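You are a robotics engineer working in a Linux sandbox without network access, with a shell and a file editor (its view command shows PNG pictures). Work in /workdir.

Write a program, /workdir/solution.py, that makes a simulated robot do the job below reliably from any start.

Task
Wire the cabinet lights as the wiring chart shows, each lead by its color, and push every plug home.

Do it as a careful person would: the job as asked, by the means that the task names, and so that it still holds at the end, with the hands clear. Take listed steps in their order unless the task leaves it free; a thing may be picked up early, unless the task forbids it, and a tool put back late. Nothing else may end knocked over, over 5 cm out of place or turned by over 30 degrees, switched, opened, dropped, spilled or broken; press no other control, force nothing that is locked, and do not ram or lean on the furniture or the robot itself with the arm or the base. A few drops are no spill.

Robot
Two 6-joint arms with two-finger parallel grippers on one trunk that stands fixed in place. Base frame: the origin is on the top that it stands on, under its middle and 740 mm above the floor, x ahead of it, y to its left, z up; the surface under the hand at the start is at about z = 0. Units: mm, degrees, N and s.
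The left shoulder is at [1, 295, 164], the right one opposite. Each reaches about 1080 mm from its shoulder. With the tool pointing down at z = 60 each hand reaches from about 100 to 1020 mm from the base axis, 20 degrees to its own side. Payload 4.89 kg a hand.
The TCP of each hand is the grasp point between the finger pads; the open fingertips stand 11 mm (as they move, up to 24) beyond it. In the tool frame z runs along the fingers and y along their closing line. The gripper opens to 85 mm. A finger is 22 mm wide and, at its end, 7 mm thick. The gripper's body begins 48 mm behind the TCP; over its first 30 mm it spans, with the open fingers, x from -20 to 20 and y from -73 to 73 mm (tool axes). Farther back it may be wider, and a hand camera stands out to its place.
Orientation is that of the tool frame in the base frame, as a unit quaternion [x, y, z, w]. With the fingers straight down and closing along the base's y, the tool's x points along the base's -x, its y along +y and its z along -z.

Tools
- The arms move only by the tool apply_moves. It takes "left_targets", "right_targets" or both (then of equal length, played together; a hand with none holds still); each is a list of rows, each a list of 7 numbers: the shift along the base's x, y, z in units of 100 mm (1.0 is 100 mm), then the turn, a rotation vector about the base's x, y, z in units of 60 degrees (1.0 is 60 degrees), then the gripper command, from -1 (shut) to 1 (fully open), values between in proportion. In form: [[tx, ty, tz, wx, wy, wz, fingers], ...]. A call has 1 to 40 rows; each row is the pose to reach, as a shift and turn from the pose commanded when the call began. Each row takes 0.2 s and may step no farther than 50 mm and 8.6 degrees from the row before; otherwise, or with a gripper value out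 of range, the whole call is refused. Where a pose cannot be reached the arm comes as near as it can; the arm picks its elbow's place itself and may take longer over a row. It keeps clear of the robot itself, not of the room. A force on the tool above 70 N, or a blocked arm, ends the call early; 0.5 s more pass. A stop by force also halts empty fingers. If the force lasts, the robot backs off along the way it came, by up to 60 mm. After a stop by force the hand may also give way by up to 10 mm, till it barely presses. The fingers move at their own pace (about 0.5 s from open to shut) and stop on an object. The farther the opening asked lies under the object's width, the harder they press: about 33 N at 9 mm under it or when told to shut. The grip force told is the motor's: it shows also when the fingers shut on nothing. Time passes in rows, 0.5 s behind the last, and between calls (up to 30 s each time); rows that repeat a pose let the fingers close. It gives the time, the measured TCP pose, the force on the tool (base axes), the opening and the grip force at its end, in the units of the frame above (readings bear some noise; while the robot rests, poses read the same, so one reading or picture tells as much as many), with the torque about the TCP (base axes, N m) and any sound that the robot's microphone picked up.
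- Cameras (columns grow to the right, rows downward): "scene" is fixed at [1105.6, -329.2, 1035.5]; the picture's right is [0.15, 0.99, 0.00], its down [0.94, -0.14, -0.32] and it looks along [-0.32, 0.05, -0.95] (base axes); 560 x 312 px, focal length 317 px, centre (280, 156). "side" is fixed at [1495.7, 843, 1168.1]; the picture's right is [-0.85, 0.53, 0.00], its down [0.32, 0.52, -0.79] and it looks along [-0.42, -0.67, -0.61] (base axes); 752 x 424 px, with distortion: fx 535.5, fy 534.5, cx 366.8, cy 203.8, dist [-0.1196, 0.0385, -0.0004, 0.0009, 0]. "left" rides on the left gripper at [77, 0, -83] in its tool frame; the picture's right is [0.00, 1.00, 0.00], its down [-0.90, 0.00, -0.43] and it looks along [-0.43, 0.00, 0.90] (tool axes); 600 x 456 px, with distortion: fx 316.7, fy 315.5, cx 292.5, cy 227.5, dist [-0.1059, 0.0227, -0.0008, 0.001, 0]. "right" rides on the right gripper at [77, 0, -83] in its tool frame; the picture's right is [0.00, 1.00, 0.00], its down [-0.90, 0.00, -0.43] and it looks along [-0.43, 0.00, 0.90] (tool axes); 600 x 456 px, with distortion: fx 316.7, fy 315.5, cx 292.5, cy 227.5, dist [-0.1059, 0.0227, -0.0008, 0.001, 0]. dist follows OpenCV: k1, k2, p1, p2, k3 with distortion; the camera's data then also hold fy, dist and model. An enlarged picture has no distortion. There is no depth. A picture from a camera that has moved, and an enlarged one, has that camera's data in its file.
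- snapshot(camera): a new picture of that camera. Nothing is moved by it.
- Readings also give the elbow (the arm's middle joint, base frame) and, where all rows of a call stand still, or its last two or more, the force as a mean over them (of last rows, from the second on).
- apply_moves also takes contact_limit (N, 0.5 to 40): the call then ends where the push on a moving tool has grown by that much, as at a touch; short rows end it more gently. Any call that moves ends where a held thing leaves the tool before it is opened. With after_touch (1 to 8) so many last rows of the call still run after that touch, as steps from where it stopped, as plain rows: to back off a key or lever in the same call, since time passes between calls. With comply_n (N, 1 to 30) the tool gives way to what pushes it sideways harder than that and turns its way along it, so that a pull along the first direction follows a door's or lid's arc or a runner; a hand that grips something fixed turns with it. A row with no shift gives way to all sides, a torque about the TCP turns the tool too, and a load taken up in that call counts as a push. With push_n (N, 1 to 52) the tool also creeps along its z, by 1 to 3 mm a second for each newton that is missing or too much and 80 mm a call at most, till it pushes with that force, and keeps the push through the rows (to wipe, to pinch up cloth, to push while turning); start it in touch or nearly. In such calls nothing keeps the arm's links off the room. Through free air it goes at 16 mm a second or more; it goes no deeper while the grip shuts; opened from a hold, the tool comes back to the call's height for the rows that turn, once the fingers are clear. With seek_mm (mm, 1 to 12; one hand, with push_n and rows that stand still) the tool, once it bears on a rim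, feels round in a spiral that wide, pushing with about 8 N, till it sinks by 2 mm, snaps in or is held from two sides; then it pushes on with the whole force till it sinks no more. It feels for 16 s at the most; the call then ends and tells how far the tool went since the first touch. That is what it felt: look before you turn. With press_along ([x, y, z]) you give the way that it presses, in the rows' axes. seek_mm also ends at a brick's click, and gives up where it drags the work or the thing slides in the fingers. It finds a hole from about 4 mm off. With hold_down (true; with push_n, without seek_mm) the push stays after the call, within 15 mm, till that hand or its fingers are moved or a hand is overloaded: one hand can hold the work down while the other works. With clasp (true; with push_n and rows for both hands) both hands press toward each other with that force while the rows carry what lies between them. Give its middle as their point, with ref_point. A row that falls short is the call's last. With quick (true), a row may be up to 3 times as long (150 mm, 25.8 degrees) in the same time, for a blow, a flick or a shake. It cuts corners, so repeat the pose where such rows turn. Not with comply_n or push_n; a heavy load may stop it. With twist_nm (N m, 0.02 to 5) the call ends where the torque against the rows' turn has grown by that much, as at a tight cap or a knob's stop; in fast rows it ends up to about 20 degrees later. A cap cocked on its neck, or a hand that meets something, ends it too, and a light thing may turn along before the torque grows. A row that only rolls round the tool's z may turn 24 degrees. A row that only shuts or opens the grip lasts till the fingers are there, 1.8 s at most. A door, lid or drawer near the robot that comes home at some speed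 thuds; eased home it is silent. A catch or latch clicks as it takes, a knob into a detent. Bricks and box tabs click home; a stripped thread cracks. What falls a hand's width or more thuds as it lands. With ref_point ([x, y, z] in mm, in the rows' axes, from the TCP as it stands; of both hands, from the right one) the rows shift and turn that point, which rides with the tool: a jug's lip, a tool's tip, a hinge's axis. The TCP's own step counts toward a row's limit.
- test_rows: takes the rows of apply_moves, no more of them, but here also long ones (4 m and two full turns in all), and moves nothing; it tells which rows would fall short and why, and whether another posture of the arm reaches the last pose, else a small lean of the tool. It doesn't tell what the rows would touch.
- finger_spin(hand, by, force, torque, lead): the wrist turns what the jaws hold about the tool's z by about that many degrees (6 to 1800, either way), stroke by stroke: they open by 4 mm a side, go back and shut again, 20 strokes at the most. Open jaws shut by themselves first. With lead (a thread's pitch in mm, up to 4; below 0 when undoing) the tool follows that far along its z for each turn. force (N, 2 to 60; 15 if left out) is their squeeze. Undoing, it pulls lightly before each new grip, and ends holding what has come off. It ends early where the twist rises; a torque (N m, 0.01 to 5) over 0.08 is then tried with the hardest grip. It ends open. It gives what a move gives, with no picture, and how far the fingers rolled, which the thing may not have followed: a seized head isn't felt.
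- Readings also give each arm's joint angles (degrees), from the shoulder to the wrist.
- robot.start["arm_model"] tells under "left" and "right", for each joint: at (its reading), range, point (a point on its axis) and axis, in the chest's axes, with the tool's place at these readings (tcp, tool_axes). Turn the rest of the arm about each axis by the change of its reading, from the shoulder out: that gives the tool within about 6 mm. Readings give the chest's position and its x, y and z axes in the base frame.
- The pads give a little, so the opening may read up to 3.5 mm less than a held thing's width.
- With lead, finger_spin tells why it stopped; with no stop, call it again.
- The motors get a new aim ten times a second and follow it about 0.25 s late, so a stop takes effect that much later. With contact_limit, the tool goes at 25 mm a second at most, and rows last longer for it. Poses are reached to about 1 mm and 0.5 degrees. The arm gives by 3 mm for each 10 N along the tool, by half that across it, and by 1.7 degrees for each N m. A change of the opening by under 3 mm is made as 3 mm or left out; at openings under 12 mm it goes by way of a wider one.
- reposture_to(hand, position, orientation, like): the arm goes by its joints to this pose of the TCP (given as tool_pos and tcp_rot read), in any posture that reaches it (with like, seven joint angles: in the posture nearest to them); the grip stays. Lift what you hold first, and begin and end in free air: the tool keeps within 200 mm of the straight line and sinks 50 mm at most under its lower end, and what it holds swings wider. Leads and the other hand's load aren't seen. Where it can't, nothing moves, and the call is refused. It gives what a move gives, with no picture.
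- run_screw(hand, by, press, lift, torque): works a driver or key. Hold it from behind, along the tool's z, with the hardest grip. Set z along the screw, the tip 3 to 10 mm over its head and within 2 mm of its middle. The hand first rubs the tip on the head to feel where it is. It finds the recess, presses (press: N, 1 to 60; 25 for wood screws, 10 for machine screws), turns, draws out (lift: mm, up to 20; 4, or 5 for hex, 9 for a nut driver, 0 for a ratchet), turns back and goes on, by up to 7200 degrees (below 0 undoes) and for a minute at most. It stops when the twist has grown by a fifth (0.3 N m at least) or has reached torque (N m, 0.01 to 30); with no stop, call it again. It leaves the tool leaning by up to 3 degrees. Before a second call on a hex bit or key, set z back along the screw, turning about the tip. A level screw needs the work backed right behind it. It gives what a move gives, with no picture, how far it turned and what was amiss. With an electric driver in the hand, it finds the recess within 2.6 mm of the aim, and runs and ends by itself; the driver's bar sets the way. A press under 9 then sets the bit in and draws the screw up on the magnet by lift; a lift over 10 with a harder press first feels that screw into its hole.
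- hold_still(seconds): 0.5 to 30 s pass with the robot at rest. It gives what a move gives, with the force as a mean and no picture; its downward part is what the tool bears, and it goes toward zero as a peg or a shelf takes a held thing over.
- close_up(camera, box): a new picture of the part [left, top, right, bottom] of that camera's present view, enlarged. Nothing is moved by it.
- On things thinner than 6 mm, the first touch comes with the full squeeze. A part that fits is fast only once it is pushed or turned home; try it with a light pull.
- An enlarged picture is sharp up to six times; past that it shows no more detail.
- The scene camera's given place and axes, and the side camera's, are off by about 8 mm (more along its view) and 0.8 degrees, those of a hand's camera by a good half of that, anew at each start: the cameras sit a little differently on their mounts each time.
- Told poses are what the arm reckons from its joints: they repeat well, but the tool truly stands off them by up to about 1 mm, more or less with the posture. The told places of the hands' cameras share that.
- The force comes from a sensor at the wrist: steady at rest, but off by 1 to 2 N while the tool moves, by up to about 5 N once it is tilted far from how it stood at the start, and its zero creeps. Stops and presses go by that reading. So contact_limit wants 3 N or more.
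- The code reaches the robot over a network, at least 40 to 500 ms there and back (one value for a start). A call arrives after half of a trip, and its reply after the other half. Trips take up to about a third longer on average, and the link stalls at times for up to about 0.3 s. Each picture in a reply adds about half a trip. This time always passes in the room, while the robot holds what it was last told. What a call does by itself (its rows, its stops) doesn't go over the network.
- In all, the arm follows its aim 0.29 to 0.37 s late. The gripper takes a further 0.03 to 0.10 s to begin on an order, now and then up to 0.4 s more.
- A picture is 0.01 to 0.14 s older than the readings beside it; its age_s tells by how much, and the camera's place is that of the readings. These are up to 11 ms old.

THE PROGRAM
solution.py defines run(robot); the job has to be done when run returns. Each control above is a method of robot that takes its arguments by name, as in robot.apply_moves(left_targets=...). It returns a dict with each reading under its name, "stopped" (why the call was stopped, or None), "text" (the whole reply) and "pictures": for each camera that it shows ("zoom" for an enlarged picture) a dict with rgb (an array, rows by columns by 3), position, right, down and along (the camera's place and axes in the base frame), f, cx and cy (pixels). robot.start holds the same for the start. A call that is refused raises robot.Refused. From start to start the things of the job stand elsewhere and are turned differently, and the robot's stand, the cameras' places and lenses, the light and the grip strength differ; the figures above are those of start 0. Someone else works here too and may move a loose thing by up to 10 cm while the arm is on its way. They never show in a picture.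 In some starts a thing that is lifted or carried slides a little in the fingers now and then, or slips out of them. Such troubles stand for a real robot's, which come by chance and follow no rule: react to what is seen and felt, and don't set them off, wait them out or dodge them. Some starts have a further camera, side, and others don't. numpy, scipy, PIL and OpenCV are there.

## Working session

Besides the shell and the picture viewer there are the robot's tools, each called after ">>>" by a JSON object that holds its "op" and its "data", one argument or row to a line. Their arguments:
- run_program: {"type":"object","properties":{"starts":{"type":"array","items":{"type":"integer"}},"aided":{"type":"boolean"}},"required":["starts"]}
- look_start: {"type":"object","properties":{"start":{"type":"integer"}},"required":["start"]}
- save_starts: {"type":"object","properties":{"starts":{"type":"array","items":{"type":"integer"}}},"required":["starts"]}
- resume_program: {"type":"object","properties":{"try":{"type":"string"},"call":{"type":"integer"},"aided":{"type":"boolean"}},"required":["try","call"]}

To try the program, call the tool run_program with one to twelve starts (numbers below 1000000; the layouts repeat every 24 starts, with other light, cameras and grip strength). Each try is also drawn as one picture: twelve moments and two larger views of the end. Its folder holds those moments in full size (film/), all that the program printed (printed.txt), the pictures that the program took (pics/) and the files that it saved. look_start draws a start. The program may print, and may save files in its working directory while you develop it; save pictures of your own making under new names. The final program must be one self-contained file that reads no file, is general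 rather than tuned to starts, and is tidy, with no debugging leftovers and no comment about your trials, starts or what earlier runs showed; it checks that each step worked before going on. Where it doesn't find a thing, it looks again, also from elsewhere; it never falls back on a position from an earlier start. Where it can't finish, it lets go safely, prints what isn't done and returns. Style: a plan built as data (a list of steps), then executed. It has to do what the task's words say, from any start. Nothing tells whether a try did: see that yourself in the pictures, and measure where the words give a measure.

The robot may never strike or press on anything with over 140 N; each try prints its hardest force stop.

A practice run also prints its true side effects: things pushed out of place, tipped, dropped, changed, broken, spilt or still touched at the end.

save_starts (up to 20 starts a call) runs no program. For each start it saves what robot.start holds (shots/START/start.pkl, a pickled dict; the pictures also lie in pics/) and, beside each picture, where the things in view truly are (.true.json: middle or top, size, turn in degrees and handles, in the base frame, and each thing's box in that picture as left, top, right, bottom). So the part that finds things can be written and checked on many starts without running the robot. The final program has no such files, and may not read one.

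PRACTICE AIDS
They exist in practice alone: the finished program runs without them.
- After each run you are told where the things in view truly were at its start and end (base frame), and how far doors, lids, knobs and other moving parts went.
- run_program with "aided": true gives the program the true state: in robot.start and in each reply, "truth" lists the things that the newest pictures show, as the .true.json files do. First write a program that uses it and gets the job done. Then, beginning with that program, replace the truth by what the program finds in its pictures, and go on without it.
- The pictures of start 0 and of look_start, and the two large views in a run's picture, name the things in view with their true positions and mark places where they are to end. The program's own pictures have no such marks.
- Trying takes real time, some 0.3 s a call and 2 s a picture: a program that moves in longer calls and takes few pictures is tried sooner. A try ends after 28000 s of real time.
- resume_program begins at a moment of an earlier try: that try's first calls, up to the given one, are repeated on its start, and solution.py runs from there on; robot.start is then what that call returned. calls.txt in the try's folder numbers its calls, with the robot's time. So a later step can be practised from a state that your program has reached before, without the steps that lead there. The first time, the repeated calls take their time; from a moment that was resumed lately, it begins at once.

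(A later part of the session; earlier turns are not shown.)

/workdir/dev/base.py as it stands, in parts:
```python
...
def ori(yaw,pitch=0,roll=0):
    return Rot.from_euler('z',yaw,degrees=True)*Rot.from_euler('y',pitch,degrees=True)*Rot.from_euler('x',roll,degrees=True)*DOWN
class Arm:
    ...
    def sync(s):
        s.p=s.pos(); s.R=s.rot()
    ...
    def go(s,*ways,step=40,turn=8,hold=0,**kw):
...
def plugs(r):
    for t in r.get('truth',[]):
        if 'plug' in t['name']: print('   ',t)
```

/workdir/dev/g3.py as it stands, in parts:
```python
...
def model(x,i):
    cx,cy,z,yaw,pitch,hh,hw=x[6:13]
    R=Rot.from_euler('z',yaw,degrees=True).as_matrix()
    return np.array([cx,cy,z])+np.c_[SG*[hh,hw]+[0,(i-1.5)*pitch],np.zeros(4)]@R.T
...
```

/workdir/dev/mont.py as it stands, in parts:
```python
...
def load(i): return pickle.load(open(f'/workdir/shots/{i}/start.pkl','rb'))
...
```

View /workdir/dev/t.png

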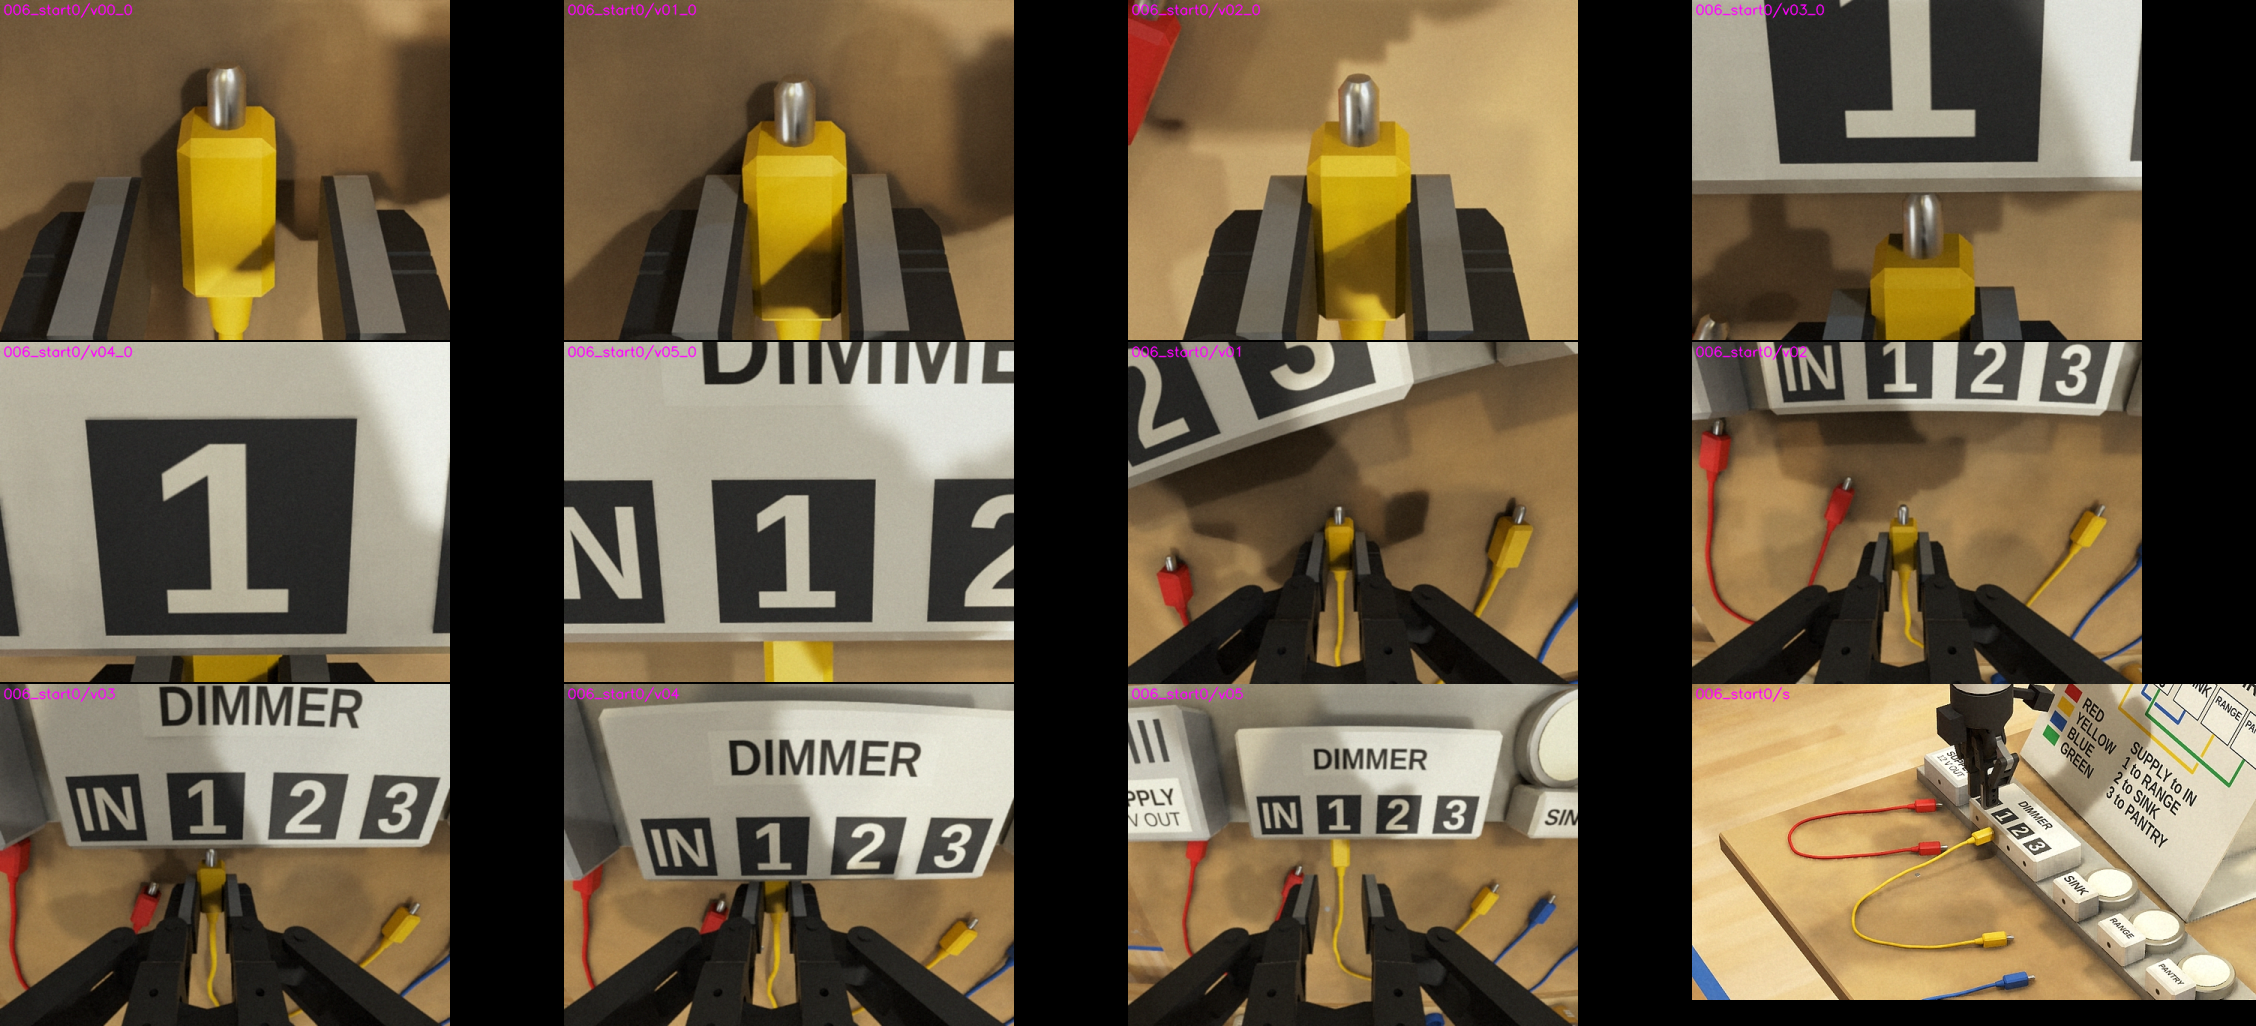

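```bash
cd /workdir; head -16 runs/006_start0/calls.txt; cat > dev/e4.py <<'E'
def run(robot):
    a=Arm(robot); a.g=-1
    a.p=np.array([723.2,-493.1,55.1]); a.R=ori(0)
    c=np.array([717.2,-494.2,55.0])
    def say(r): print('     ',[l for l in r['text'].split('\n') if not l.startswith(('left','right','chest','time'))],r['stopped'])
    for dy,dz in [(0,0),(1.5,0),(2.2,0),(3,0),(-1.5,0),(-2.2,0),(0,1.5),(0,2.2),(0,-1.5),(0,-2.2),(0,-3)]:
        print('OFFSET',dy,dz)
        a.go((c+[4,dy,dz],),hold=2)
        r=a.go((c+[-7,dy,dz],),step=1.5,hold=2)
        a.go((c+[4,dy,dz],),step=3)
    print('SEEK')
    a.go((c+[2,3,-2.5],),hold=2)
    r=a.go((None,),hold=2,push_n=10,seek_mm=6,press_along=[-1,0,0]); say(r)
    r=robot.snapshot(camera='right'); plugs(r)
    a.sync(); a.g=-1
    r=a.go((None,),hold=10,push_n=24,press_along=[-1,0,0]); say(r)
    r=robot.snapshot(camera='right'); plugs(r)
    a.sync()
    for i in range(12):
        r=a.go((a.p+[1,0,0],),hold=1); say(r)
E
cat dev/base.py dev/e4.py > solution.py
```

```text
1 3.7 s apply_moves
2 4.1 s snapshot
3 4.6 s close_up
4 7.2 s apply_moves
5 8.6 s apply_moves
6 10.6 s apply_moves
7 11.0 s snapshot
8 11.5 s close_up
9 13.6 s apply_moves
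10 13.9 s snapshot
11 14.5 s close_up
12 16.5 s apply_moves
13 16.9 s snapshot
14 17.4 s close_up
15 19.2 s apply_moves
16 20.9 s apply_moves
```

>>> {"op": "resume_program", "data": {
  "try": "runs/006_start0",
  "call": 12,
  "aided": true
}}

```text
start 0: the program ran to its end; ended at 116 s after 50 calls; force stops 0; side effects: yellow light lead a is still touched; picture: runs/007_start0/film.png
truly, at the start (base frame, mm): red light lead middle [834.0, -633.0, 3.0]; red plug middle [714.0, -628.0, 7.0], turned 64.0 degrees; red plug middle [756.0, -542.0, 7.0], turned 64.0 degrees; yellow light lead middle [873.0, -419.0, 3.0]; yellow plug middle [754.0, -435.0, 7.0], turned 74.0 degrees; yellow plug middle [781.0, -342.0, 7.0], turned 74.0 degrees; blue light lead middle [916.0, -250.0, 3.0]; blue plug middle [798.0, -267.0, 7.0], turned 74.0 degrees; blue plug middle [824.0, -174.0, 7.0], turned 74.0 degrees; green light lead middle [844.0, 41.0, 3.0]; green plug middle [756.0, -38.0, 7.0], turned 109.0 degrees; green plug middle [723.0, 52.0, 7.0], turned 109.0 degrees; wiring chart middle [459.0, -456.0, 133.0], turned 86.0 degrees; contents label middle [660.0, 195.0, 75.0], turned 90.0 degrees; label feeder middle [634.0, 195.0, 38.0], turned 90.0 degrees; shelf pin tub middle [755.0, 135.0, 17.0], turned 90.0 degrees
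truly, at the end (base frame, mm): red light lead middle [834.0, -633.0, 3.0]; red plug middle [714.0, -628.0, 7.0], turned 64.0 degrees; red plug middle [756.0, -542.0, 7.0], turned 64.0 degrees; yellow light lead middle [842.0, -453.0, 11.0]; yellow plug middle [707.0, -494.0, 36.0], turned 90.0 degrees; yellow plug middle [780.0, -343.0, 7.0], turned 63.0 degrees; blue light lead middle [916.0, -250.0, 3.0]; blue plug middle [798.0, -267.0, 7.0], turned 74.0 degrees; blue plug middle [824.0, -174.0, 7.0], turned 74.0 degrees; green light lead middle [844.0, 41.0, 3.0]; green plug middle [756.0, -38.0, 7.0], turned 109.0 degrees; green plug middle [723.0, 52.0, 7.0], turned 109.0 degrees; wiring chart middle [459.0, -456.0, 133.0], turned 86.0 degrees; contents label middle [660.0, 195.0, 75.0], turned 90.0 degrees; label feeder middle [634.0, 195.0, 38.0], turned 90.0 degrees; shelf pin tub middle [755.0, 135.0, 17.0], turned 90.0 degrees
   {'name': 'green plug', 'centre': [723.0, 52.0, 7.0], 'size': [14.0, 14.0, 48.0], 'yaw': 109.0, 'tilt': 90, 'foot_top_z': [0.0, 14.0]}
t 100.2 pos [ 706.5 -493.7   55.2] err [-1.  0.  0.] [-0.    0.11 -0.  ] F [18.3, 1.4, -3.5] M [-0.01, -0.29, -0.04] open 14.0 32.7 j [-18.2, 30.2, 0.0, 97.4, 130.8, 90.6, -18.2] []
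      [] None
t 101.7 pos [ 706.6 -493.7   55.1] err [-1.9  0.  -0.1] [-0.    0.23 -0.  ] F [14.7, 2.1, -2.8] M [-0.03, -0.23, -0.05] open 14.0 32.5 j [-18.2, 30.3, 0.0, 97.3, 130.5, 90.6, -18.2] []
      [] None
t 103.1 pos [ 706.6 -493.7   55.1] err [-2.9  0.  -0.1] [-0.    0.23 -0.  ] F [14.8, 1.5, -2.6] M [0.04, -0.2, -0.04] open 14.0 32.8 j [-18.2, 30.3, 0.0, 97.3, 130.5, 90.6, -18.2] []
      [] None
t 104.5 pos [ 706.7 -493.7   55. ] err [-3.8  0.  -0.2] [-0.11  0.46 -0.01] F [11.1, -0.9, -1.8] M [0.01, -0.12, -0.01] open 14.0 32.7 j [-18.1, 30.4, 0.0, 97.1, 130.2, 90.8, -18.2] []
      [] None
t 106.0 pos [ 706.7 -493.7   54.9] err [-4.8  0.  -0.3] [-0.12  0.69 -0.01] F [7.8, -0.7, -0.9] M [-0.01, -0.11, -0.01] open 14.0 32.9 j [-18.1, 30.4, 0.0, 96.9, 129.9, 90.8, -18.2] []
      [] None
t 107.4 pos [ 706.8 -493.7   54.9] err [-5.7  0.  -0.3] [ 0.    0.91 -0.13] F [5.0, -0.4, -0.1] M [-0.01, -0.04, -0.01] open 14.0 32.9 j [-18.0, 30.5, 0.0, 96.8, 129.6, 90.9, -18.1] []
      [] None
t 108.9 pos [ 706.8 -493.7   54.8] err [-6.7  0.  -0.4] [-0.    1.03 -0.01] F [1.0, -0.1, 0.3] M [-0.01, 0.02, 0.0] open 14.0 32.4 j [-18.0, 30.6, 0.0, 96.6, 129.3, 90.9, -18.1] []
      [] None
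t 110.3 pos [ 706.9 -493.7   54.7] err [-7.6  0.  -0.5] [-0.    1.26 -0.02] F [-2.7, 0.2, 0.6] M [0.03, 0.16, -0.03] open 14.0 33.1 j [-18.0, 30.7, 0.0, 96.4, 129.0, 90.9, -18.1] []
      [] None
t 111.7 pos [ 706.9 -493.7   54.7] err [-8.6  0.  -0.5] [ 0.    1.49 -0.13] F [-7.0, 0.9, 1.0] M [0.02, 0.2, -0.04] open 14.0 33.0 j [-18.0, 30.8, 0.0, 96.2, 128.7, 91.0, -18.0] []
      [] None
t 113.2 pos [ 707.5 -493.8   54.7] err [-9.  -0.1 -0.5] [ 0.    1.6  -0.14] F [-9.1, 1.4, 1.7] M [0.02, 0.19, -0.04] open 14.0 33.2 j [-18.0, 30.9, 0.0, 96.0, 128.5, 91.0, -18.0] []
      [] None
t 114.6 pos [ 708.9 -493.9   54.6] err [-8.6 -0.2 -0.6] [ 0.    1.6  -0.14] F [-8.5, 1.2, 1.3] M [0.0, 0.27, -0.05] open 14.0 32.4 j [-17.9, 31.0, 0.0, 95.8, 128.4, 91.0, -17.9] []
      [] None
t 116.0 pos [ 709.6 -493.6   54.7] err [-8.9  0.1 -0.5] [-0.12  1.6  -0.02] F [-8.8, -1.3, 0.9] M [-0.05, 0.24, 0.02] open 14.0 32.5 j [-17.9, 31.1, 0.0, 95.6, 128.4, 91.1, -18.0] []
      [] None
```

```bash
cd /workdir; grep -v "'red\|'blue\|'green\|\[78" runs/007_start0/printed.txt | sed 's/ j \[.*//; s/open 14.0.*//' | cut -c1-420 | awk '/OFFSET/{printf "%s  ",$0; getline; getline; print; getline; next} {print}' | head -28
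```

```text
OFFSET 0 0  t 21.2 pos [ 712.8 -494.2   54.9] err [ 2.6  0.  -0.1] [ 0.23 -0.46 -0.34] F [9.4, 1.4, -2.3] M [0.08, -0.2, -0.06] 
OFFSET 1.5 0  t 27.8 pos [ 712.8 -494.1   54.9] err [ 2.6 -1.4 -0.1] [-0.11 -0.46 -0.23] F [9.3, -3.5, -2.8] M [0.01, -0.21, 0.07] 
OFFSET 2.2 0  t 34.4 pos [ 713.  -494.    54.6] err [ 2.8 -2.  -0.4] [-0.23 -0.46 -0.11] F [8.9, -4.0, -3.0] M [-0.06, -0.19, 0.1] 
OFFSET 3 0  t 40.9 pos [ 712.9 -493.7   54.9] err [ 2.7 -2.5 -0.1] [-0.34 -0.46  0.  ] F [9.1, -6.5, -2.7] M [-0.11, -0.22, 0.15] 
OFFSET -1.5 0  t 47.4 pos [ 712.8 -494.4   54.9] err [ 2.6  1.3 -0.1] [ 0.34 -0.34 -0.46] F [8.7, 4.3, -2.1] M [0.1, -0.21, -0.12] 
OFFSET -2.2 0  t 54.0 pos [ 713.  -494.5   54.9] err [ 2.8  1.9 -0.1] [ 0.46 -0.34 -0.57] F [9.1, 7.2, -1.6] M [0.13, -0.19, -0.18] 
OFFSET 0 1.5  t 60.5 pos [ 712.6 -494.4   55.3] err [ 2.4 -0.2 -1.2] [ 0.23 -0.57 -0.34] F [9.7, 1.3, -5.0] M [0.05, -0.26, -0.04] 
OFFSET 0 2.2  t 67.0 pos [ 712.7 -494.4   55.9] err [ 2.5 -0.2 -1.3] [ 0.23 -0.46 -0.23] F [9.0, 1.6, -4.8] M [0.0, -0.21, -0.04] 
OFFSET 0 -1.5  t 73.5 pos [ 713.  -494.4   55.2] err [ 2.8 -0.2  1.7] [ 0.11 -0.34 -0.34] F [8.2, 1.8, 2.8] M [0.05, -0.09, -0.06] 
OFFSET 0 -2.2  t 80.1 pos [ 713.3 -494.3   54.7] err [ 3.1 -0.1  1.9] [ 0.11 -0.23 -0.34] F [7.5, 1.5, 2.5] M [0.05, -0.07, -0.04] 
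OFFSET 0 -3  t 86.6 pos [ 713.4 -494.4   54.2] err [ 3.2 -0.2  2.2] [ 0.11 -0.23 -0.46] F [7.8, 2.1, 3.5] M [0.0, 0.01, -0.05] 
SEEK
t 90.1 pos [ 719.8 -491.9   52.4] err [ 0.6 -0.7 -0.1] [ 0.11  0.11 -0.34] F [-0.3, 0.1, 0.0] M [0.0, -0.06, -0.01] 
STOPPED stopped in row 3 (right hand): it sank and bears again, or is held from two sides; the commanded pose is now the measured one
t 94.5 pos [ 711.6 -493.6   55. ] err [0. 0. 0.] [0. 0. 0.] F [0.8, -0.1, -0.4] M [0.05, 0.03, 0.0] 
      ['the right tool went since the first touch: [-5.1, -2.2, 2.8]', 'stopped in row 3 (right hand): it sank and bears again, or is held from two sides; the commanded pose is now the measured one'] stopped in row 3 (right hand): it sank and bears again, or is held from two sides; the commanded pose is now the measured one
    {'name': 'yellow plug', 'centre': [709.0, -494.0, 36.0], 'size': [14.0, 14.0, 48.0], 'yaw': 90.0, 'tilt': 89, 'foot_top_z': [29.0, 44.0]}
t 98.3 pos [ 706.5 -493.7   55.2] err [-5.1 -0.1  0.2] [ 0.   -1.03  0.01] F [22.4, 0.8, -4.5] M [0.01, -0.31, -0.03] 
      ['heard: snap'] None
    {'name': 'yellow plug', 'centre': [705.0, -494.0, 37.0], 'size': [14.0, 14.0, 48.0], 'yaw': 90.0, 'tilt': 88, 'foot_top_z': [29.0, 45.0]}
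t 100.2 pos [ 706.5 -493.7   55.2] err [-1.  0.  0.] [-0.    0.11 -0.  ] F [18.3, 1.4, -3.5] M [-0.01, -0.29, -0.04] 
      [] None
t 101.7 pos [ 706.6 -493.7   55.1] err [-1.9  0.  -0.1] [-0.    0.23 -0.  ] F [14.7, 2.1, -2.8] M [-0.03, -0.23, -0.05] 
      [] None
t 103.1 pos [ 706.6 -493.7   55.1] err [-2.9  0.  -0.1] [-0.    0.23 -0.  ] F [14.8, 1.5, -2.6] M [0.04, -0.2, -0.04] 
      [] None
t 104.5 pos [ 706.7 -493.7   55. ] err [-3.8  0.  -0.2] [-0.11  0.46 -0.01] F [11.1, -0.9, -1.8] M [0.01, -0.12, -0.01] 
      [] None
```

```bash
cd /workdir; mkdir -p src; cat > src/a_head.py <<'E'
"""Wire the cabinet lights as the wiring chart shows and push every plug home.

The right hand does the work and its camera does the looking. The program finds the rail, calibrates
the camera on it, finds the sockets, reads the chart, builds a list of steps and carries them out.
Lengths are in mm, angles in degrees and forces in N.
"""
from dataclasses import dataclass

import cv2
import numpy as np
from scipy.ndimage import gaussian_filter1d, map_coordinates
from scipy.optimize import least_squares
from scipy.spatial.transform import Rotation

COLORS = ("red", "yellow", "blue", "green")
SOCKETS = ("SUPPLY", "IN", "1", "2", "3", "SINK", "RANGE", "PANTRY")  # left to right, on rail and chart
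UP = np.array([0.0, 0.0, 1.0])

# The rail. Its frame: u out of the socket faces, v along them from the dimmer's middle, z up.
RAIL_TOP, RAIL_DEPTH, RAIL_END = 55.3, 105.0, 72.0
LABEL_U, LABEL_PITCH, LABEL_HALF = -18.9, 38.0, np.array([12.9, 13.9])
SOCKET_Z, SOCKET_RADIUS = 36.0, 3.35
CHART_TOP = 265.0

# A plug. Its frame: origin in the middle of the body, x toward the cord.
BODY, HALF, PIN, BOOT = 14.0, 7.0, 9.5, 10.0

# The hand.
CAMERA_IN_TOOL = np.array([77.0, 0.0, -83.0])
FINGERTIP, FINGER_HALF = 24.0, 11.0
FULLY_OPEN = 85.0


class Trouble(Exception):
    """A step did not work."""


def heading(yaw):
    """The level unit vector at this angle from the base's x."""
    return np.array([np.cos(np.radians(yaw)), np.sin(np.radians(yaw)), 0.0])


def wrap(angle):
    return (angle + 180.0) % 360.0 - 180.0


def tool_rotation(yaw, lean=0.0):
    """Fingers down, camera toward -heading(yaw); lean > 0 swings the fingertips to the camera's side."""
    return Rotation.from_euler("ZY", [yaw, lean + 180.0], degrees=True)


def grid(origin, across, down, columns, rows):
    """Points of a plane, laid out like the pixels of a picture."""
    return origin + np.arange(rows)[:, None, None] * down + np.arange(columns)[None, :, None] * across


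class Frame:
    """A place and a turn in the base frame."""

    def __init__(self, origin, yaw, pitch=0.0, roll=0.0):
        self.origin, self.yaw, self.pitch = np.array(origin, float), float(yaw), float(pitch)
        self.axes = Rotation.from_euler("ZYX", [yaw, pitch, roll], degrees=True).as_matrix()

    def world(self, points):
        return np.asarray(points, float) @ self.axes.T + self.origin

    def local(self, points):
        return (np.asarray(points, float) - self.origin) @ self.axes


class View:
    """A picture with its camera's geometry. mount corrects the told place: a shift and a turn."""

    def __init__(self, picture, mount):
        self.rgb = np.asarray(picture["rgb"], np.float32)
        self.grey = self.rgb.mean(axis=2)
        self.told_place = np.array(picture["position"], float)
        told = np.array([picture["right"], picture["down"], picture["along"]], float).T
        self.told_axes = Rotation.from_matrix(told).as_matrix()
        self.focal = np.array([picture["f"], picture.get("fy", picture["f"])], float)
        self.centre = np.array([picture["cx"], picture["cy"]], float) - 0.5
        self.dist = np.array(picture.get("dist", np.zeros(5)), float)
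        self.remount(mount)

    def remount(self, mount):
        self.place = self.told_place + self.told_axes @ mount[:3]
        self.axes = self.told_axes @ Rotation.from_rotvec(mount[3:], degrees=True).as_matrix()

    def project(self, points):
        """Pixels of these points; those far out of view land far outside the picture."""
        q = (np.asarray(points, float) - self.place) @ self.axes
        depth = np.maximum(q[..., 2], 1e-3)
        x, y = q[..., 0] / depth, q[..., 1] / depth
        k1, k2, p1, p2, k3 = self.dist
        r2 = np.minimum(x * x + y * y, 2.5)
        gain = 1 + r2 * (k1 + r2 * (k2 + r2 * k3))
        bent = np.stack([x * gain + 2 * p1 * x * y + p2 * (r2 + 2 * x * x),
                         y * gain + p1 * (r2 + 2 * y * y) + 2 * p2 * x * y], axis=-1)
        return np.clip(bent * self.focal + self.centre, -9999, 9999)

    def rays(self, pixels):
        """Directions through these pixels, in the camera's own axes."""
        pixels = np.asarray(pixels, float)
        flat = ((pixels - self.centre) / self.focal).reshape(-1, 1, 2)
        straight = cv2.undistortPointsIter(flat, np.eye(3), self.dist, None, None, (3, 30, 1e-9))
        return np.concatenate([straight.reshape(pixels.shape), np.ones(pixels.shape[:-1] + (1,))], axis=-1)

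    def hit(self, rays, point, normal):
        """Where these rays meet a plane."""
        ways = rays @ self.axes.T
        return self.place + ways * (((point - self.place) @ normal) / (ways @ normal))[..., None]

    def sample(self, image, points, outside=0.0):
        """The image's values at a grid of points."""
        pixels = self.project(points).astype(np.float32)
        return cv2.remap(image, pixels[..., 0], pixels[..., 1], cv2.INTER_LINEAR,
                         borderMode=cv2.BORDER_CONSTANT, borderValue=outside)

E
cat > src/b_arm.py <<'E'

class Arm:
    """One arm: moves it to absolute poses and knows which poses it can take."""

    def __init__(self, robot, side):
        self.robot, self.side, self.reply = robot, side, robot.start
        self.model = robot.start["arm_model"][side]
        self.chest = np.array(robot.start["chest position"], float)
        self.aim, self.aim_rotation = self.position, self.rotation
        self.aim_opening = min(self.opening, FULLY_OPEN)
        self.heard = ""

    def reading(self, name):
        return np.array(self.reply[f"{self.side}_{name}"], float)

    @property
    def position(self):
        return self.reading("tool_pos")

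    @property
    def rotation(self):
        return Rotation.from_quat(self.reading("tcp_rot"))

    @property
    def force(self):
        return self.reading("contact_force")

    @property
    def opening(self):
        return float(self.reading("opening"))

    @property
    def yaw(self):
        """The aimed yaw, counted as the wrist has turned to it."""
        joints = self.reading("joint angles")
        closing = self.aim_rotation.apply([0, 1, 0])
        wrist = joints[0] - joints[6]
        return wrist + wrap(np.degrees(np.arctan2(-closing[0], closing[1])) - wrist)

    def move(self, *poses, step=45.0, rest=0, **options):
        """Go through the poses (position, rotation, opening; None keeps one). True if not stopped."""
        rows, (place, rotation, opening) = [], (self.aim, self.aim_rotation, self.aim_opening)
        for pose in poses:
            goal, goal_rotation, goal_opening = (*pose, None, None)[:3]
            goal = place if goal is None else np.asarray(goal, float)
            goal_rotation = rotation if goal_rotation is None else goal_rotation
            opening = opening if goal_opening is None else goal_opening
            turn = (goal_rotation * rotation.inv()).as_rotvec()
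            count = int(np.ceil(max(np.linalg.norm(goal - place) / step, np.degrees(np.linalg.norm(turn)) / 8, 0.5)))
            rows += [(place + (goal - place) * part, Rotation.from_rotvec(turn * part) * rotation, opening)
                     for part in np.arange(1, count + 1) / count]
            place, rotation = goal, goal_rotation
        rows += rows[-1:] * rest
        self.heard = ""
        while rows:
            count = 1
            while count < min(len(rows), 40) and (rows[count][1] * self.aim_rotation.inv()).magnitude() < 2.9:
                count += 1
            if not self.play(rows[:count], options):
                return False
            rows = rows[count:]
        return True

    def play(self, rows, options):
        targets = [[*((place - self.aim) / 100).tolist(),
                    *((rotation * self.aim_rotation.inv()).as_rotvec(degrees=True) / 60).tolist(),
                    float(np.clip(2 * opening / FULLY_OPEN - 1, -1, 1))] for place, rotation, opening in rows]
        self.reply = self.robot.apply_moves(**{f"{self.side}_targets": targets}, **options)
        self.heard += " ".join(line for line in self.reply["text"].splitlines() if line.startswith("heard"))
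        self.aim, self.aim_rotation, self.aim_opening = rows[-1]
        if self.reply["stopped"]:
            self.aim, self.aim_rotation = self.position, self.rotation
        log_move(self, options)  #DEBUG
        return not self.reply["stopped"]

    def rezero(self):
        """In free air the tool stands where it is commanded to: drop any drift of the aim."""
        if np.linalg.norm(self.aim - self.position) > 1.2:
            self.aim = self.position
        if np.degrees((self.aim_rotation * self.rotation.inv()).magnitude()) > 0.6:
            self.aim_rotation = self.rotation

    def chain(self, angles):
        """Joint points, joint axes, tool position and tool rotation at these joint angles."""
        turn, shift, points, axes = Rotation.identity(), self.chest, [], []
        for angle, zero, point, axis in zip(angles, self.model["at"], self.model["point"], self.model["axis"]):
            points.append(turn.apply(point) + shift)
            axes.append(turn.apply(axis))
            spin = Rotation.from_rotvec(axes[-1] * (angle - zero), degrees=True)
            turn, shift = spin * turn, spin.apply(shift - points[-1]) + points[-1]
        tool = turn * Rotation.from_matrix(np.array(self.model["tool_axes"]).T)
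        return np.array(points), np.array(axes), turn.apply(self.model["tcp"]) + shift, tool

    def posture(self, position, rotation):
        """Joint angles for a pose, or None where the elbow would be all but straight."""
        angles = np.array(self.model["at"], float)
        for _ in range(40):
            points, axes, tcp, tool = self.chain(angles)
            error = np.concatenate([position - tcp, 300 * (rotation * tool.inv()).as_rotvec()])
            if np.linalg.norm(error) < 0.5:
                return angles
            jacobian = np.hstack([np.cross(axes, tcp - points), 300 * axes]).T
            change = np.degrees(np.linalg.lstsq(jacobian, error, rcond=None)[0])
            angles += change * min(1.0, 25 / np.abs(change).max())
            angles[3] = max(angles[3], 22.0)
        return None

    def links(self, angles):
        """Spheres (x, y, z, radius) that cover the upper arm, the elbow, the forearm and the wrist."""
        points, axes, _, _ = self.chain(angles)
        outer_elbow = points[3] + axes[3] * ((points[1] - points[3]) @ axes[3])
        parts = ((points[1], outer_elbow, 60), (outer_elbow, points[3], 65), (points[3], points[4], 48),
                 (points[4], points[5], 55), (points[5], points[6], 55))
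        return np.vstack([np.linspace([*a, radius], [*b, radius], 12) for a, b, radius in parts])

E
cat > src/c_rail.py <<'E'

# ---------------------------------------------------------------- the rail and its sockets

def match_labels(view, around, reach, yaws):
    """Find the dimmer's row of four dark labels near a guess of the rail. Gives (score, rail)."""
    inner = np.log(cv2.GaussianBlur(view.grey, (0, 0), 0.7) + 10)
    pattern = np.ones((34, 158), np.float32)
    for k in range(4):
        pattern[4:30, 8 + 38 * k:36 + 38 * k] = 0
    best = (-1.0, around)
    for yaw in yaws:
        frame = Frame(around.origin, around.yaw + yaw)
        corner = frame.world([LABEL_U - 16.5 - reach[0], -78.5 - reach[1], RAIL_TOP])
        points = grid(corner, frame.axes[:, 1], frame.axes[:, 0], 158 + 2 * reach[1], 34 + 2 * reach[0])
        flat = cv2.morphologyEx(view.sample(inner, points, 4.0), cv2.MORPH_OPEN, np.ones((1, 7), np.uint8))
        scores = cv2.matchTemplate(flat, pattern, cv2.TM_CCOEFF_NORMED)
        scores *= cv2.matchTemplate(flat, pattern, cv2.TM_CCOEFF) > 0.08 * pattern.size
        _, score, _, (column, row) = cv2.minMaxLoc(scores)
        if score > best[0]:
            best = (score, Frame(frame.world([row - reach[0], column - reach[1], 0]), frame.yaw))
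    return best


def label_edges(view, rail, reach):
    """Points on the labels' edges: their rays, the axis across each edge and its place on that axis."""
    pixels, axes, places = [], [], []
    offsets = np.arange(-reach, reach + 0.01, 0.1)
    for k in range(4):
        middle = np.array([LABEL_U, (k - 1.5) * LABEL_PITCH, RAIL_TOP])
        for axis, sign in ((0, 1), (0, -1), (1, 1), (1, -1)):
            for along in (-9, -3, 3, 9):
                points = np.tile(middle, (len(offsets), 1))
                points[:, 1 - axis] += along
                points[:, axis] += sign * (LABEL_HALF[axis] + offsets)
                line = view.project(rail.world(points))
                profile = map_coordinates(view.grey, line[:, ::-1].T, order=1, cval=np.nan)
                slope = gaussian_filter1d(profile, 5, order=1, mode="nearest")
                peak = int(np.argmax(slope))
                if np.isnan(profile).any() or not 3 < peak < len(offsets) - 4:
                    continue
                if profile[peak:].max() > 1.5 * profile[:peak].min() + 10:
                    pixels.append(line[peak])
                    axes.append(axis)
                    places.append(middle[axis] + sign * LABEL_HALF[axis])
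    if len(pixels) < 16:
        return None
    return view.rays(pixels), np.array(axes), np.array(places)


def find_holes(view, rail):
    """Rays to the dark round holes that show in the plane of the socket faces."""
    pitch = 0.5
    points = grid(rail.world([0, -320, SOCKET_Z + 14]), rail.axes[:, 1] * pitch, -UP * pitch, 1640, 57)
    face = view.sample(view.grey, points)
    radius = np.hypot(*np.mgrid[-13:14, -13:14]) * pitch
    disc = (radius > SOCKET_RADIUS).astype(np.float32)
    scores = cv2.matchTemplate(cv2.copyMakeBorder(face, *[13] * 4, cv2.BORDER_REPLICATE), disc, cv2.TM_CCOEFF_NORMED)
    peaks = (scores > 0.72) & (scores == cv2.dilate(scores, np.ones((21, 21), np.uint8)))
    holes = []
    for row, column in zip(*np.nonzero(peaks[13:-13, 13:-13])):
        patch = face[row:row + 27, column:column + 27]
        rim, core = patch[(radius > 5) & (radius < 6.6)], patch[radius < 2].mean()
        if core < 0.7 * np.percentile(rim, 5) and np.median(rim) - core > 10:
            weight = np.clip(np.median(rim) * 0.8 - patch, 0, None) * (radius < 5)
            holes.append(np.tensordot(weight, points[row:row + 27, column:column + 27], 2) / weight.sum())
    return view.rays(view.project(holes)) if holes else np.zeros((0, 3))


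def on_face(view, rays, rail):
    return rail.local(view.hit(rays, rail.origin, rail.axes[:, 0]))


def group_holes(views, holes, rail):
    """Sort the holes of all views into sockets. Gives the sockets' v, in order."""
    found = [on_face(view, rays, rail) for view, rays in zip(views, holes)]
    along = np.sort([v for _, v, z in np.vstack(found) if abs(z - SOCKET_Z) < 4])
    groups = np.split(along, np.nonzero(np.diff(along) > 10)[0] + 1)
    return np.array([np.median(group) for group in groups if len(group)])


def adjust(mount, rail, sockets, edge_sets, hole_sets):
    """Fit the camera's mount, the rail and its sockets to all that was seen. Also gives the misfit."""
    matched = []
    for view, rays in hole_sets:
        seen = on_face(view, rays, rail)
        gaps = np.hypot(seen[:, 1:2] - sockets, seen[:, 2:3] - SOCKET_Z)
        near = gaps.min(axis=1) < 5
        matched.append((view, rays[near], gaps.argmin(axis=1)[near]))

    def misfit(x):
        trial, parts = Frame([x[6], x[7], 0], x[8]), [x[:3] / 30, x[3:6] / 3]
        for view, (rays, axes, places) in edge_sets:
            view.remount(x[:6])
            seen = trial.local(view.hit(rays, RAIL_TOP * UP, UP))
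            parts.append((seen[np.arange(len(axes)), axes] - places) * 150 / (view.place[2] - RAIL_TOP))
        for view, rays, index in matched:
            view.remount(x[:6])
            seen = on_face(view, rays, trial)
            parts += [2 * (seen[:, 1] - x[9:][index]), 2 * (seen[:, 2] - SOCKET_Z)]
        return np.concatenate(parts)

    fit = least_squares(misfit, [*mount, *rail.origin[:2], rail.yaw, *sockets], loss="cauchy", f_scale=0.7)
    return fit.x[:6], Frame([*fit.x[6:8], 0], fit.x[8]), fit.x[9:], float(np.median(np.abs(fit.fun)))

E
cat > dev/dbg.py <<'E'

def log_move(a, options):
    r = a.reply
    e = a.position - a.aim
    print('  t', r['time_s'], a.side[0], 'pos', a.position, 'err', e.round(1), 'F', a.force, 'open', a.opening,
          'j', a.reading('joint angles')[[0, 3, 6]], options or '', a.heard, ('STOP ' + r['stopped']) if r['stopped'] else '')

E
cat > dev/s1.py <<'E'
def run(robot):
    import pickle
    left, arm = Arm(robot, 'left'), Arm(robot, 'right')
    left.move(([*left.aim[:2], 420],), ([400, 260, 420],))
    arm.move(([*arm.aim[:2], max(arm.aim[2], 360)],), ([680, -440, 360], tool_rotation(0)))
    mount = np.zeros(6); pics = {}
    def snap(name):
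        p = robot.snapshot(camera='right'); pics[name] = p['pictures']['right']; pics[name]['truth'] = p.get('truth')
        return View(pics[name], mount)
    def look(name, cam, yaw, lean):
        R = tool_rotation(yaw, lean); tcp = cam - R.apply(CAMERA_IN_TOOL)
        print(name, arm.posture(tcp, R))
        arm.move((tcp, R)); return snap(name)
    v = snap('over')
    score, rail = match_labels(v, Frame([700, -440, 0], 0), (200, 300), np.arange(-24, 25, 2))
    print(score, rail.origin, rail.yaw)
    if score > 0.5:
        look('chart', rail.world([-120, 30, 430]), rail.yaw, 30)
        look('top', rail.world([-40, 0, 230]), rail.yaw, 0)
        look('s0', rail.world([100, -30, 230]), rail.yaw - 70, 0)
        look('s1', rail.world([120, -40, 200]), rail.yaw - 140, -20)
        look('s2', rail.world([120, 110, 200]), rail.yaw - 140, -20)
        look('s3', rail.world([120, 350, 200]), rail.yaw - 140, -20)
        arm.move((None, tool_rotation(-70)))
        look('p1', rail.world([20, 380, 360]), 0, 0)
        look('p2', rail.world([20, 0, 360]), 0, 0)
    pickle.dump(pics, open('out.pkl', 'wb'))
E
cat src/a_head.py src/b_arm.py src/c_rail.py dev/dbg.py dev/s1.py > solution.py
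python3 - <<'E'
import pickle,numpy as np,time
import solution as S
class R: pass
for i in (0,5,13,9):
    r=R(); r.start=pickle.load(open(f'shots/{i}/start.pkl','rb'))
    a=S.Arm(r,'right')
    t=time.time();print(a.posture(np.array([759.7,-454.5,299.4]),S.tool_rotation(0)),a.posture(np.array([739.6,-481,99.7]),S.tool_rotation(-175,-20)),time.time()-t, S.tool_rotation(0).as_quat(), a.yaw)
O=pickle.load(open('runs/005_start0/out.pkl','rb'))
for k in ('v00','v01','v02','v07','v10','v13'):
    v=S.View(O[k],np.zeros(6)); t=time.time()
    sc,rail=S.match_labels(v,S.Frame([700,-440,0],0),(200,300),np.arange(-24,25,2)); print(k,sc,rail.origin,rail.yaw,time.time()-t)
E
```

```text
[-1.38419815e+01  2.74135803e+01  3.18055468e-15  6.25502854e+01
  8.99706310e+01  8.99969161e+01 -1.38436255e+01] [-1.41415573e+01  4.20215374e+01  2.09149237e-14  6.57972474e+01
  8.88505193e+01  9.64363739e+01  1.61932553e+02] 0.004617214202880859 [0.000000e+00 1.000000e+00 0.000000e+00 6.123234e-17] -0.11482104772023405
[-1.38481344e+01  2.73538490e+01  1.17677808e-14  6.26775454e+01
  9.00184969e+01  8.99948313e+01 -1.38450950e+01] [-1.41385778e+01  4.19951870e+01 -3.34943130e-15  6.58660814e+01
  8.88713460e+01  9.64286878e+01  1.61933080e+02] 0.0037908554077148438 [0.000000e+00 1.000000e+00 0.000000e+00 6.123234e-17] 0.11459163542043171
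[-1.38609875e+01  2.74107286e+01 -6.95746337e-16  6.25646493e+01
  8.99850562e+01  9.00027205e+01 -1.38643616e+01] [-1.41422630e+01  4.20292665e+01  1.38584560e-16  6.57977814e+01
  8.88617021e+01  9.64428223e+01  1.61926828e+02] 0.004376649856567383 [0.000000e+00 1.000000e+00 0.000000e+00 6.123234e-17] -0.11527849171250537
[-1.38487133e+01  2.73836166e+01 -5.90443922e-15  6.25859275e+01
  8.99706122e+01  9.00039755e+01 -1.38428337e+01] [-1.41370746e+01  4.20374759e+01 -2.01017329e-14  6.57469449e+01
  8.87970687e+01  9.64248468e+01  1.61936372e+02] 0.0036308765411376953 [0.000000e+00 1.000000e+00 0.000000e+00 6.123234e-17] 0.11459163542045303
v00 0.7829855680465698 [ 685. -480.    0.] 0.0 0.8176722526550293
v01 0.7994092702865601 [ 685. -480.    0.] 0.0 0.7632508277893066
v02 0.6456100940704346 [ 686. -480.    0.] 0.0 0.7495977878570557
v07 0.49796661734580994 [ 688. -470.    0.] 0.0 0.7440674304962158
v10 0.4578900933265686 [ 701.2436873  -433.03916371    0.        ] -2.0 0.7875580787658691
v13 0.5207018256187439 [ 698. -431.    0.] 0.0 0.7542881965637207
```

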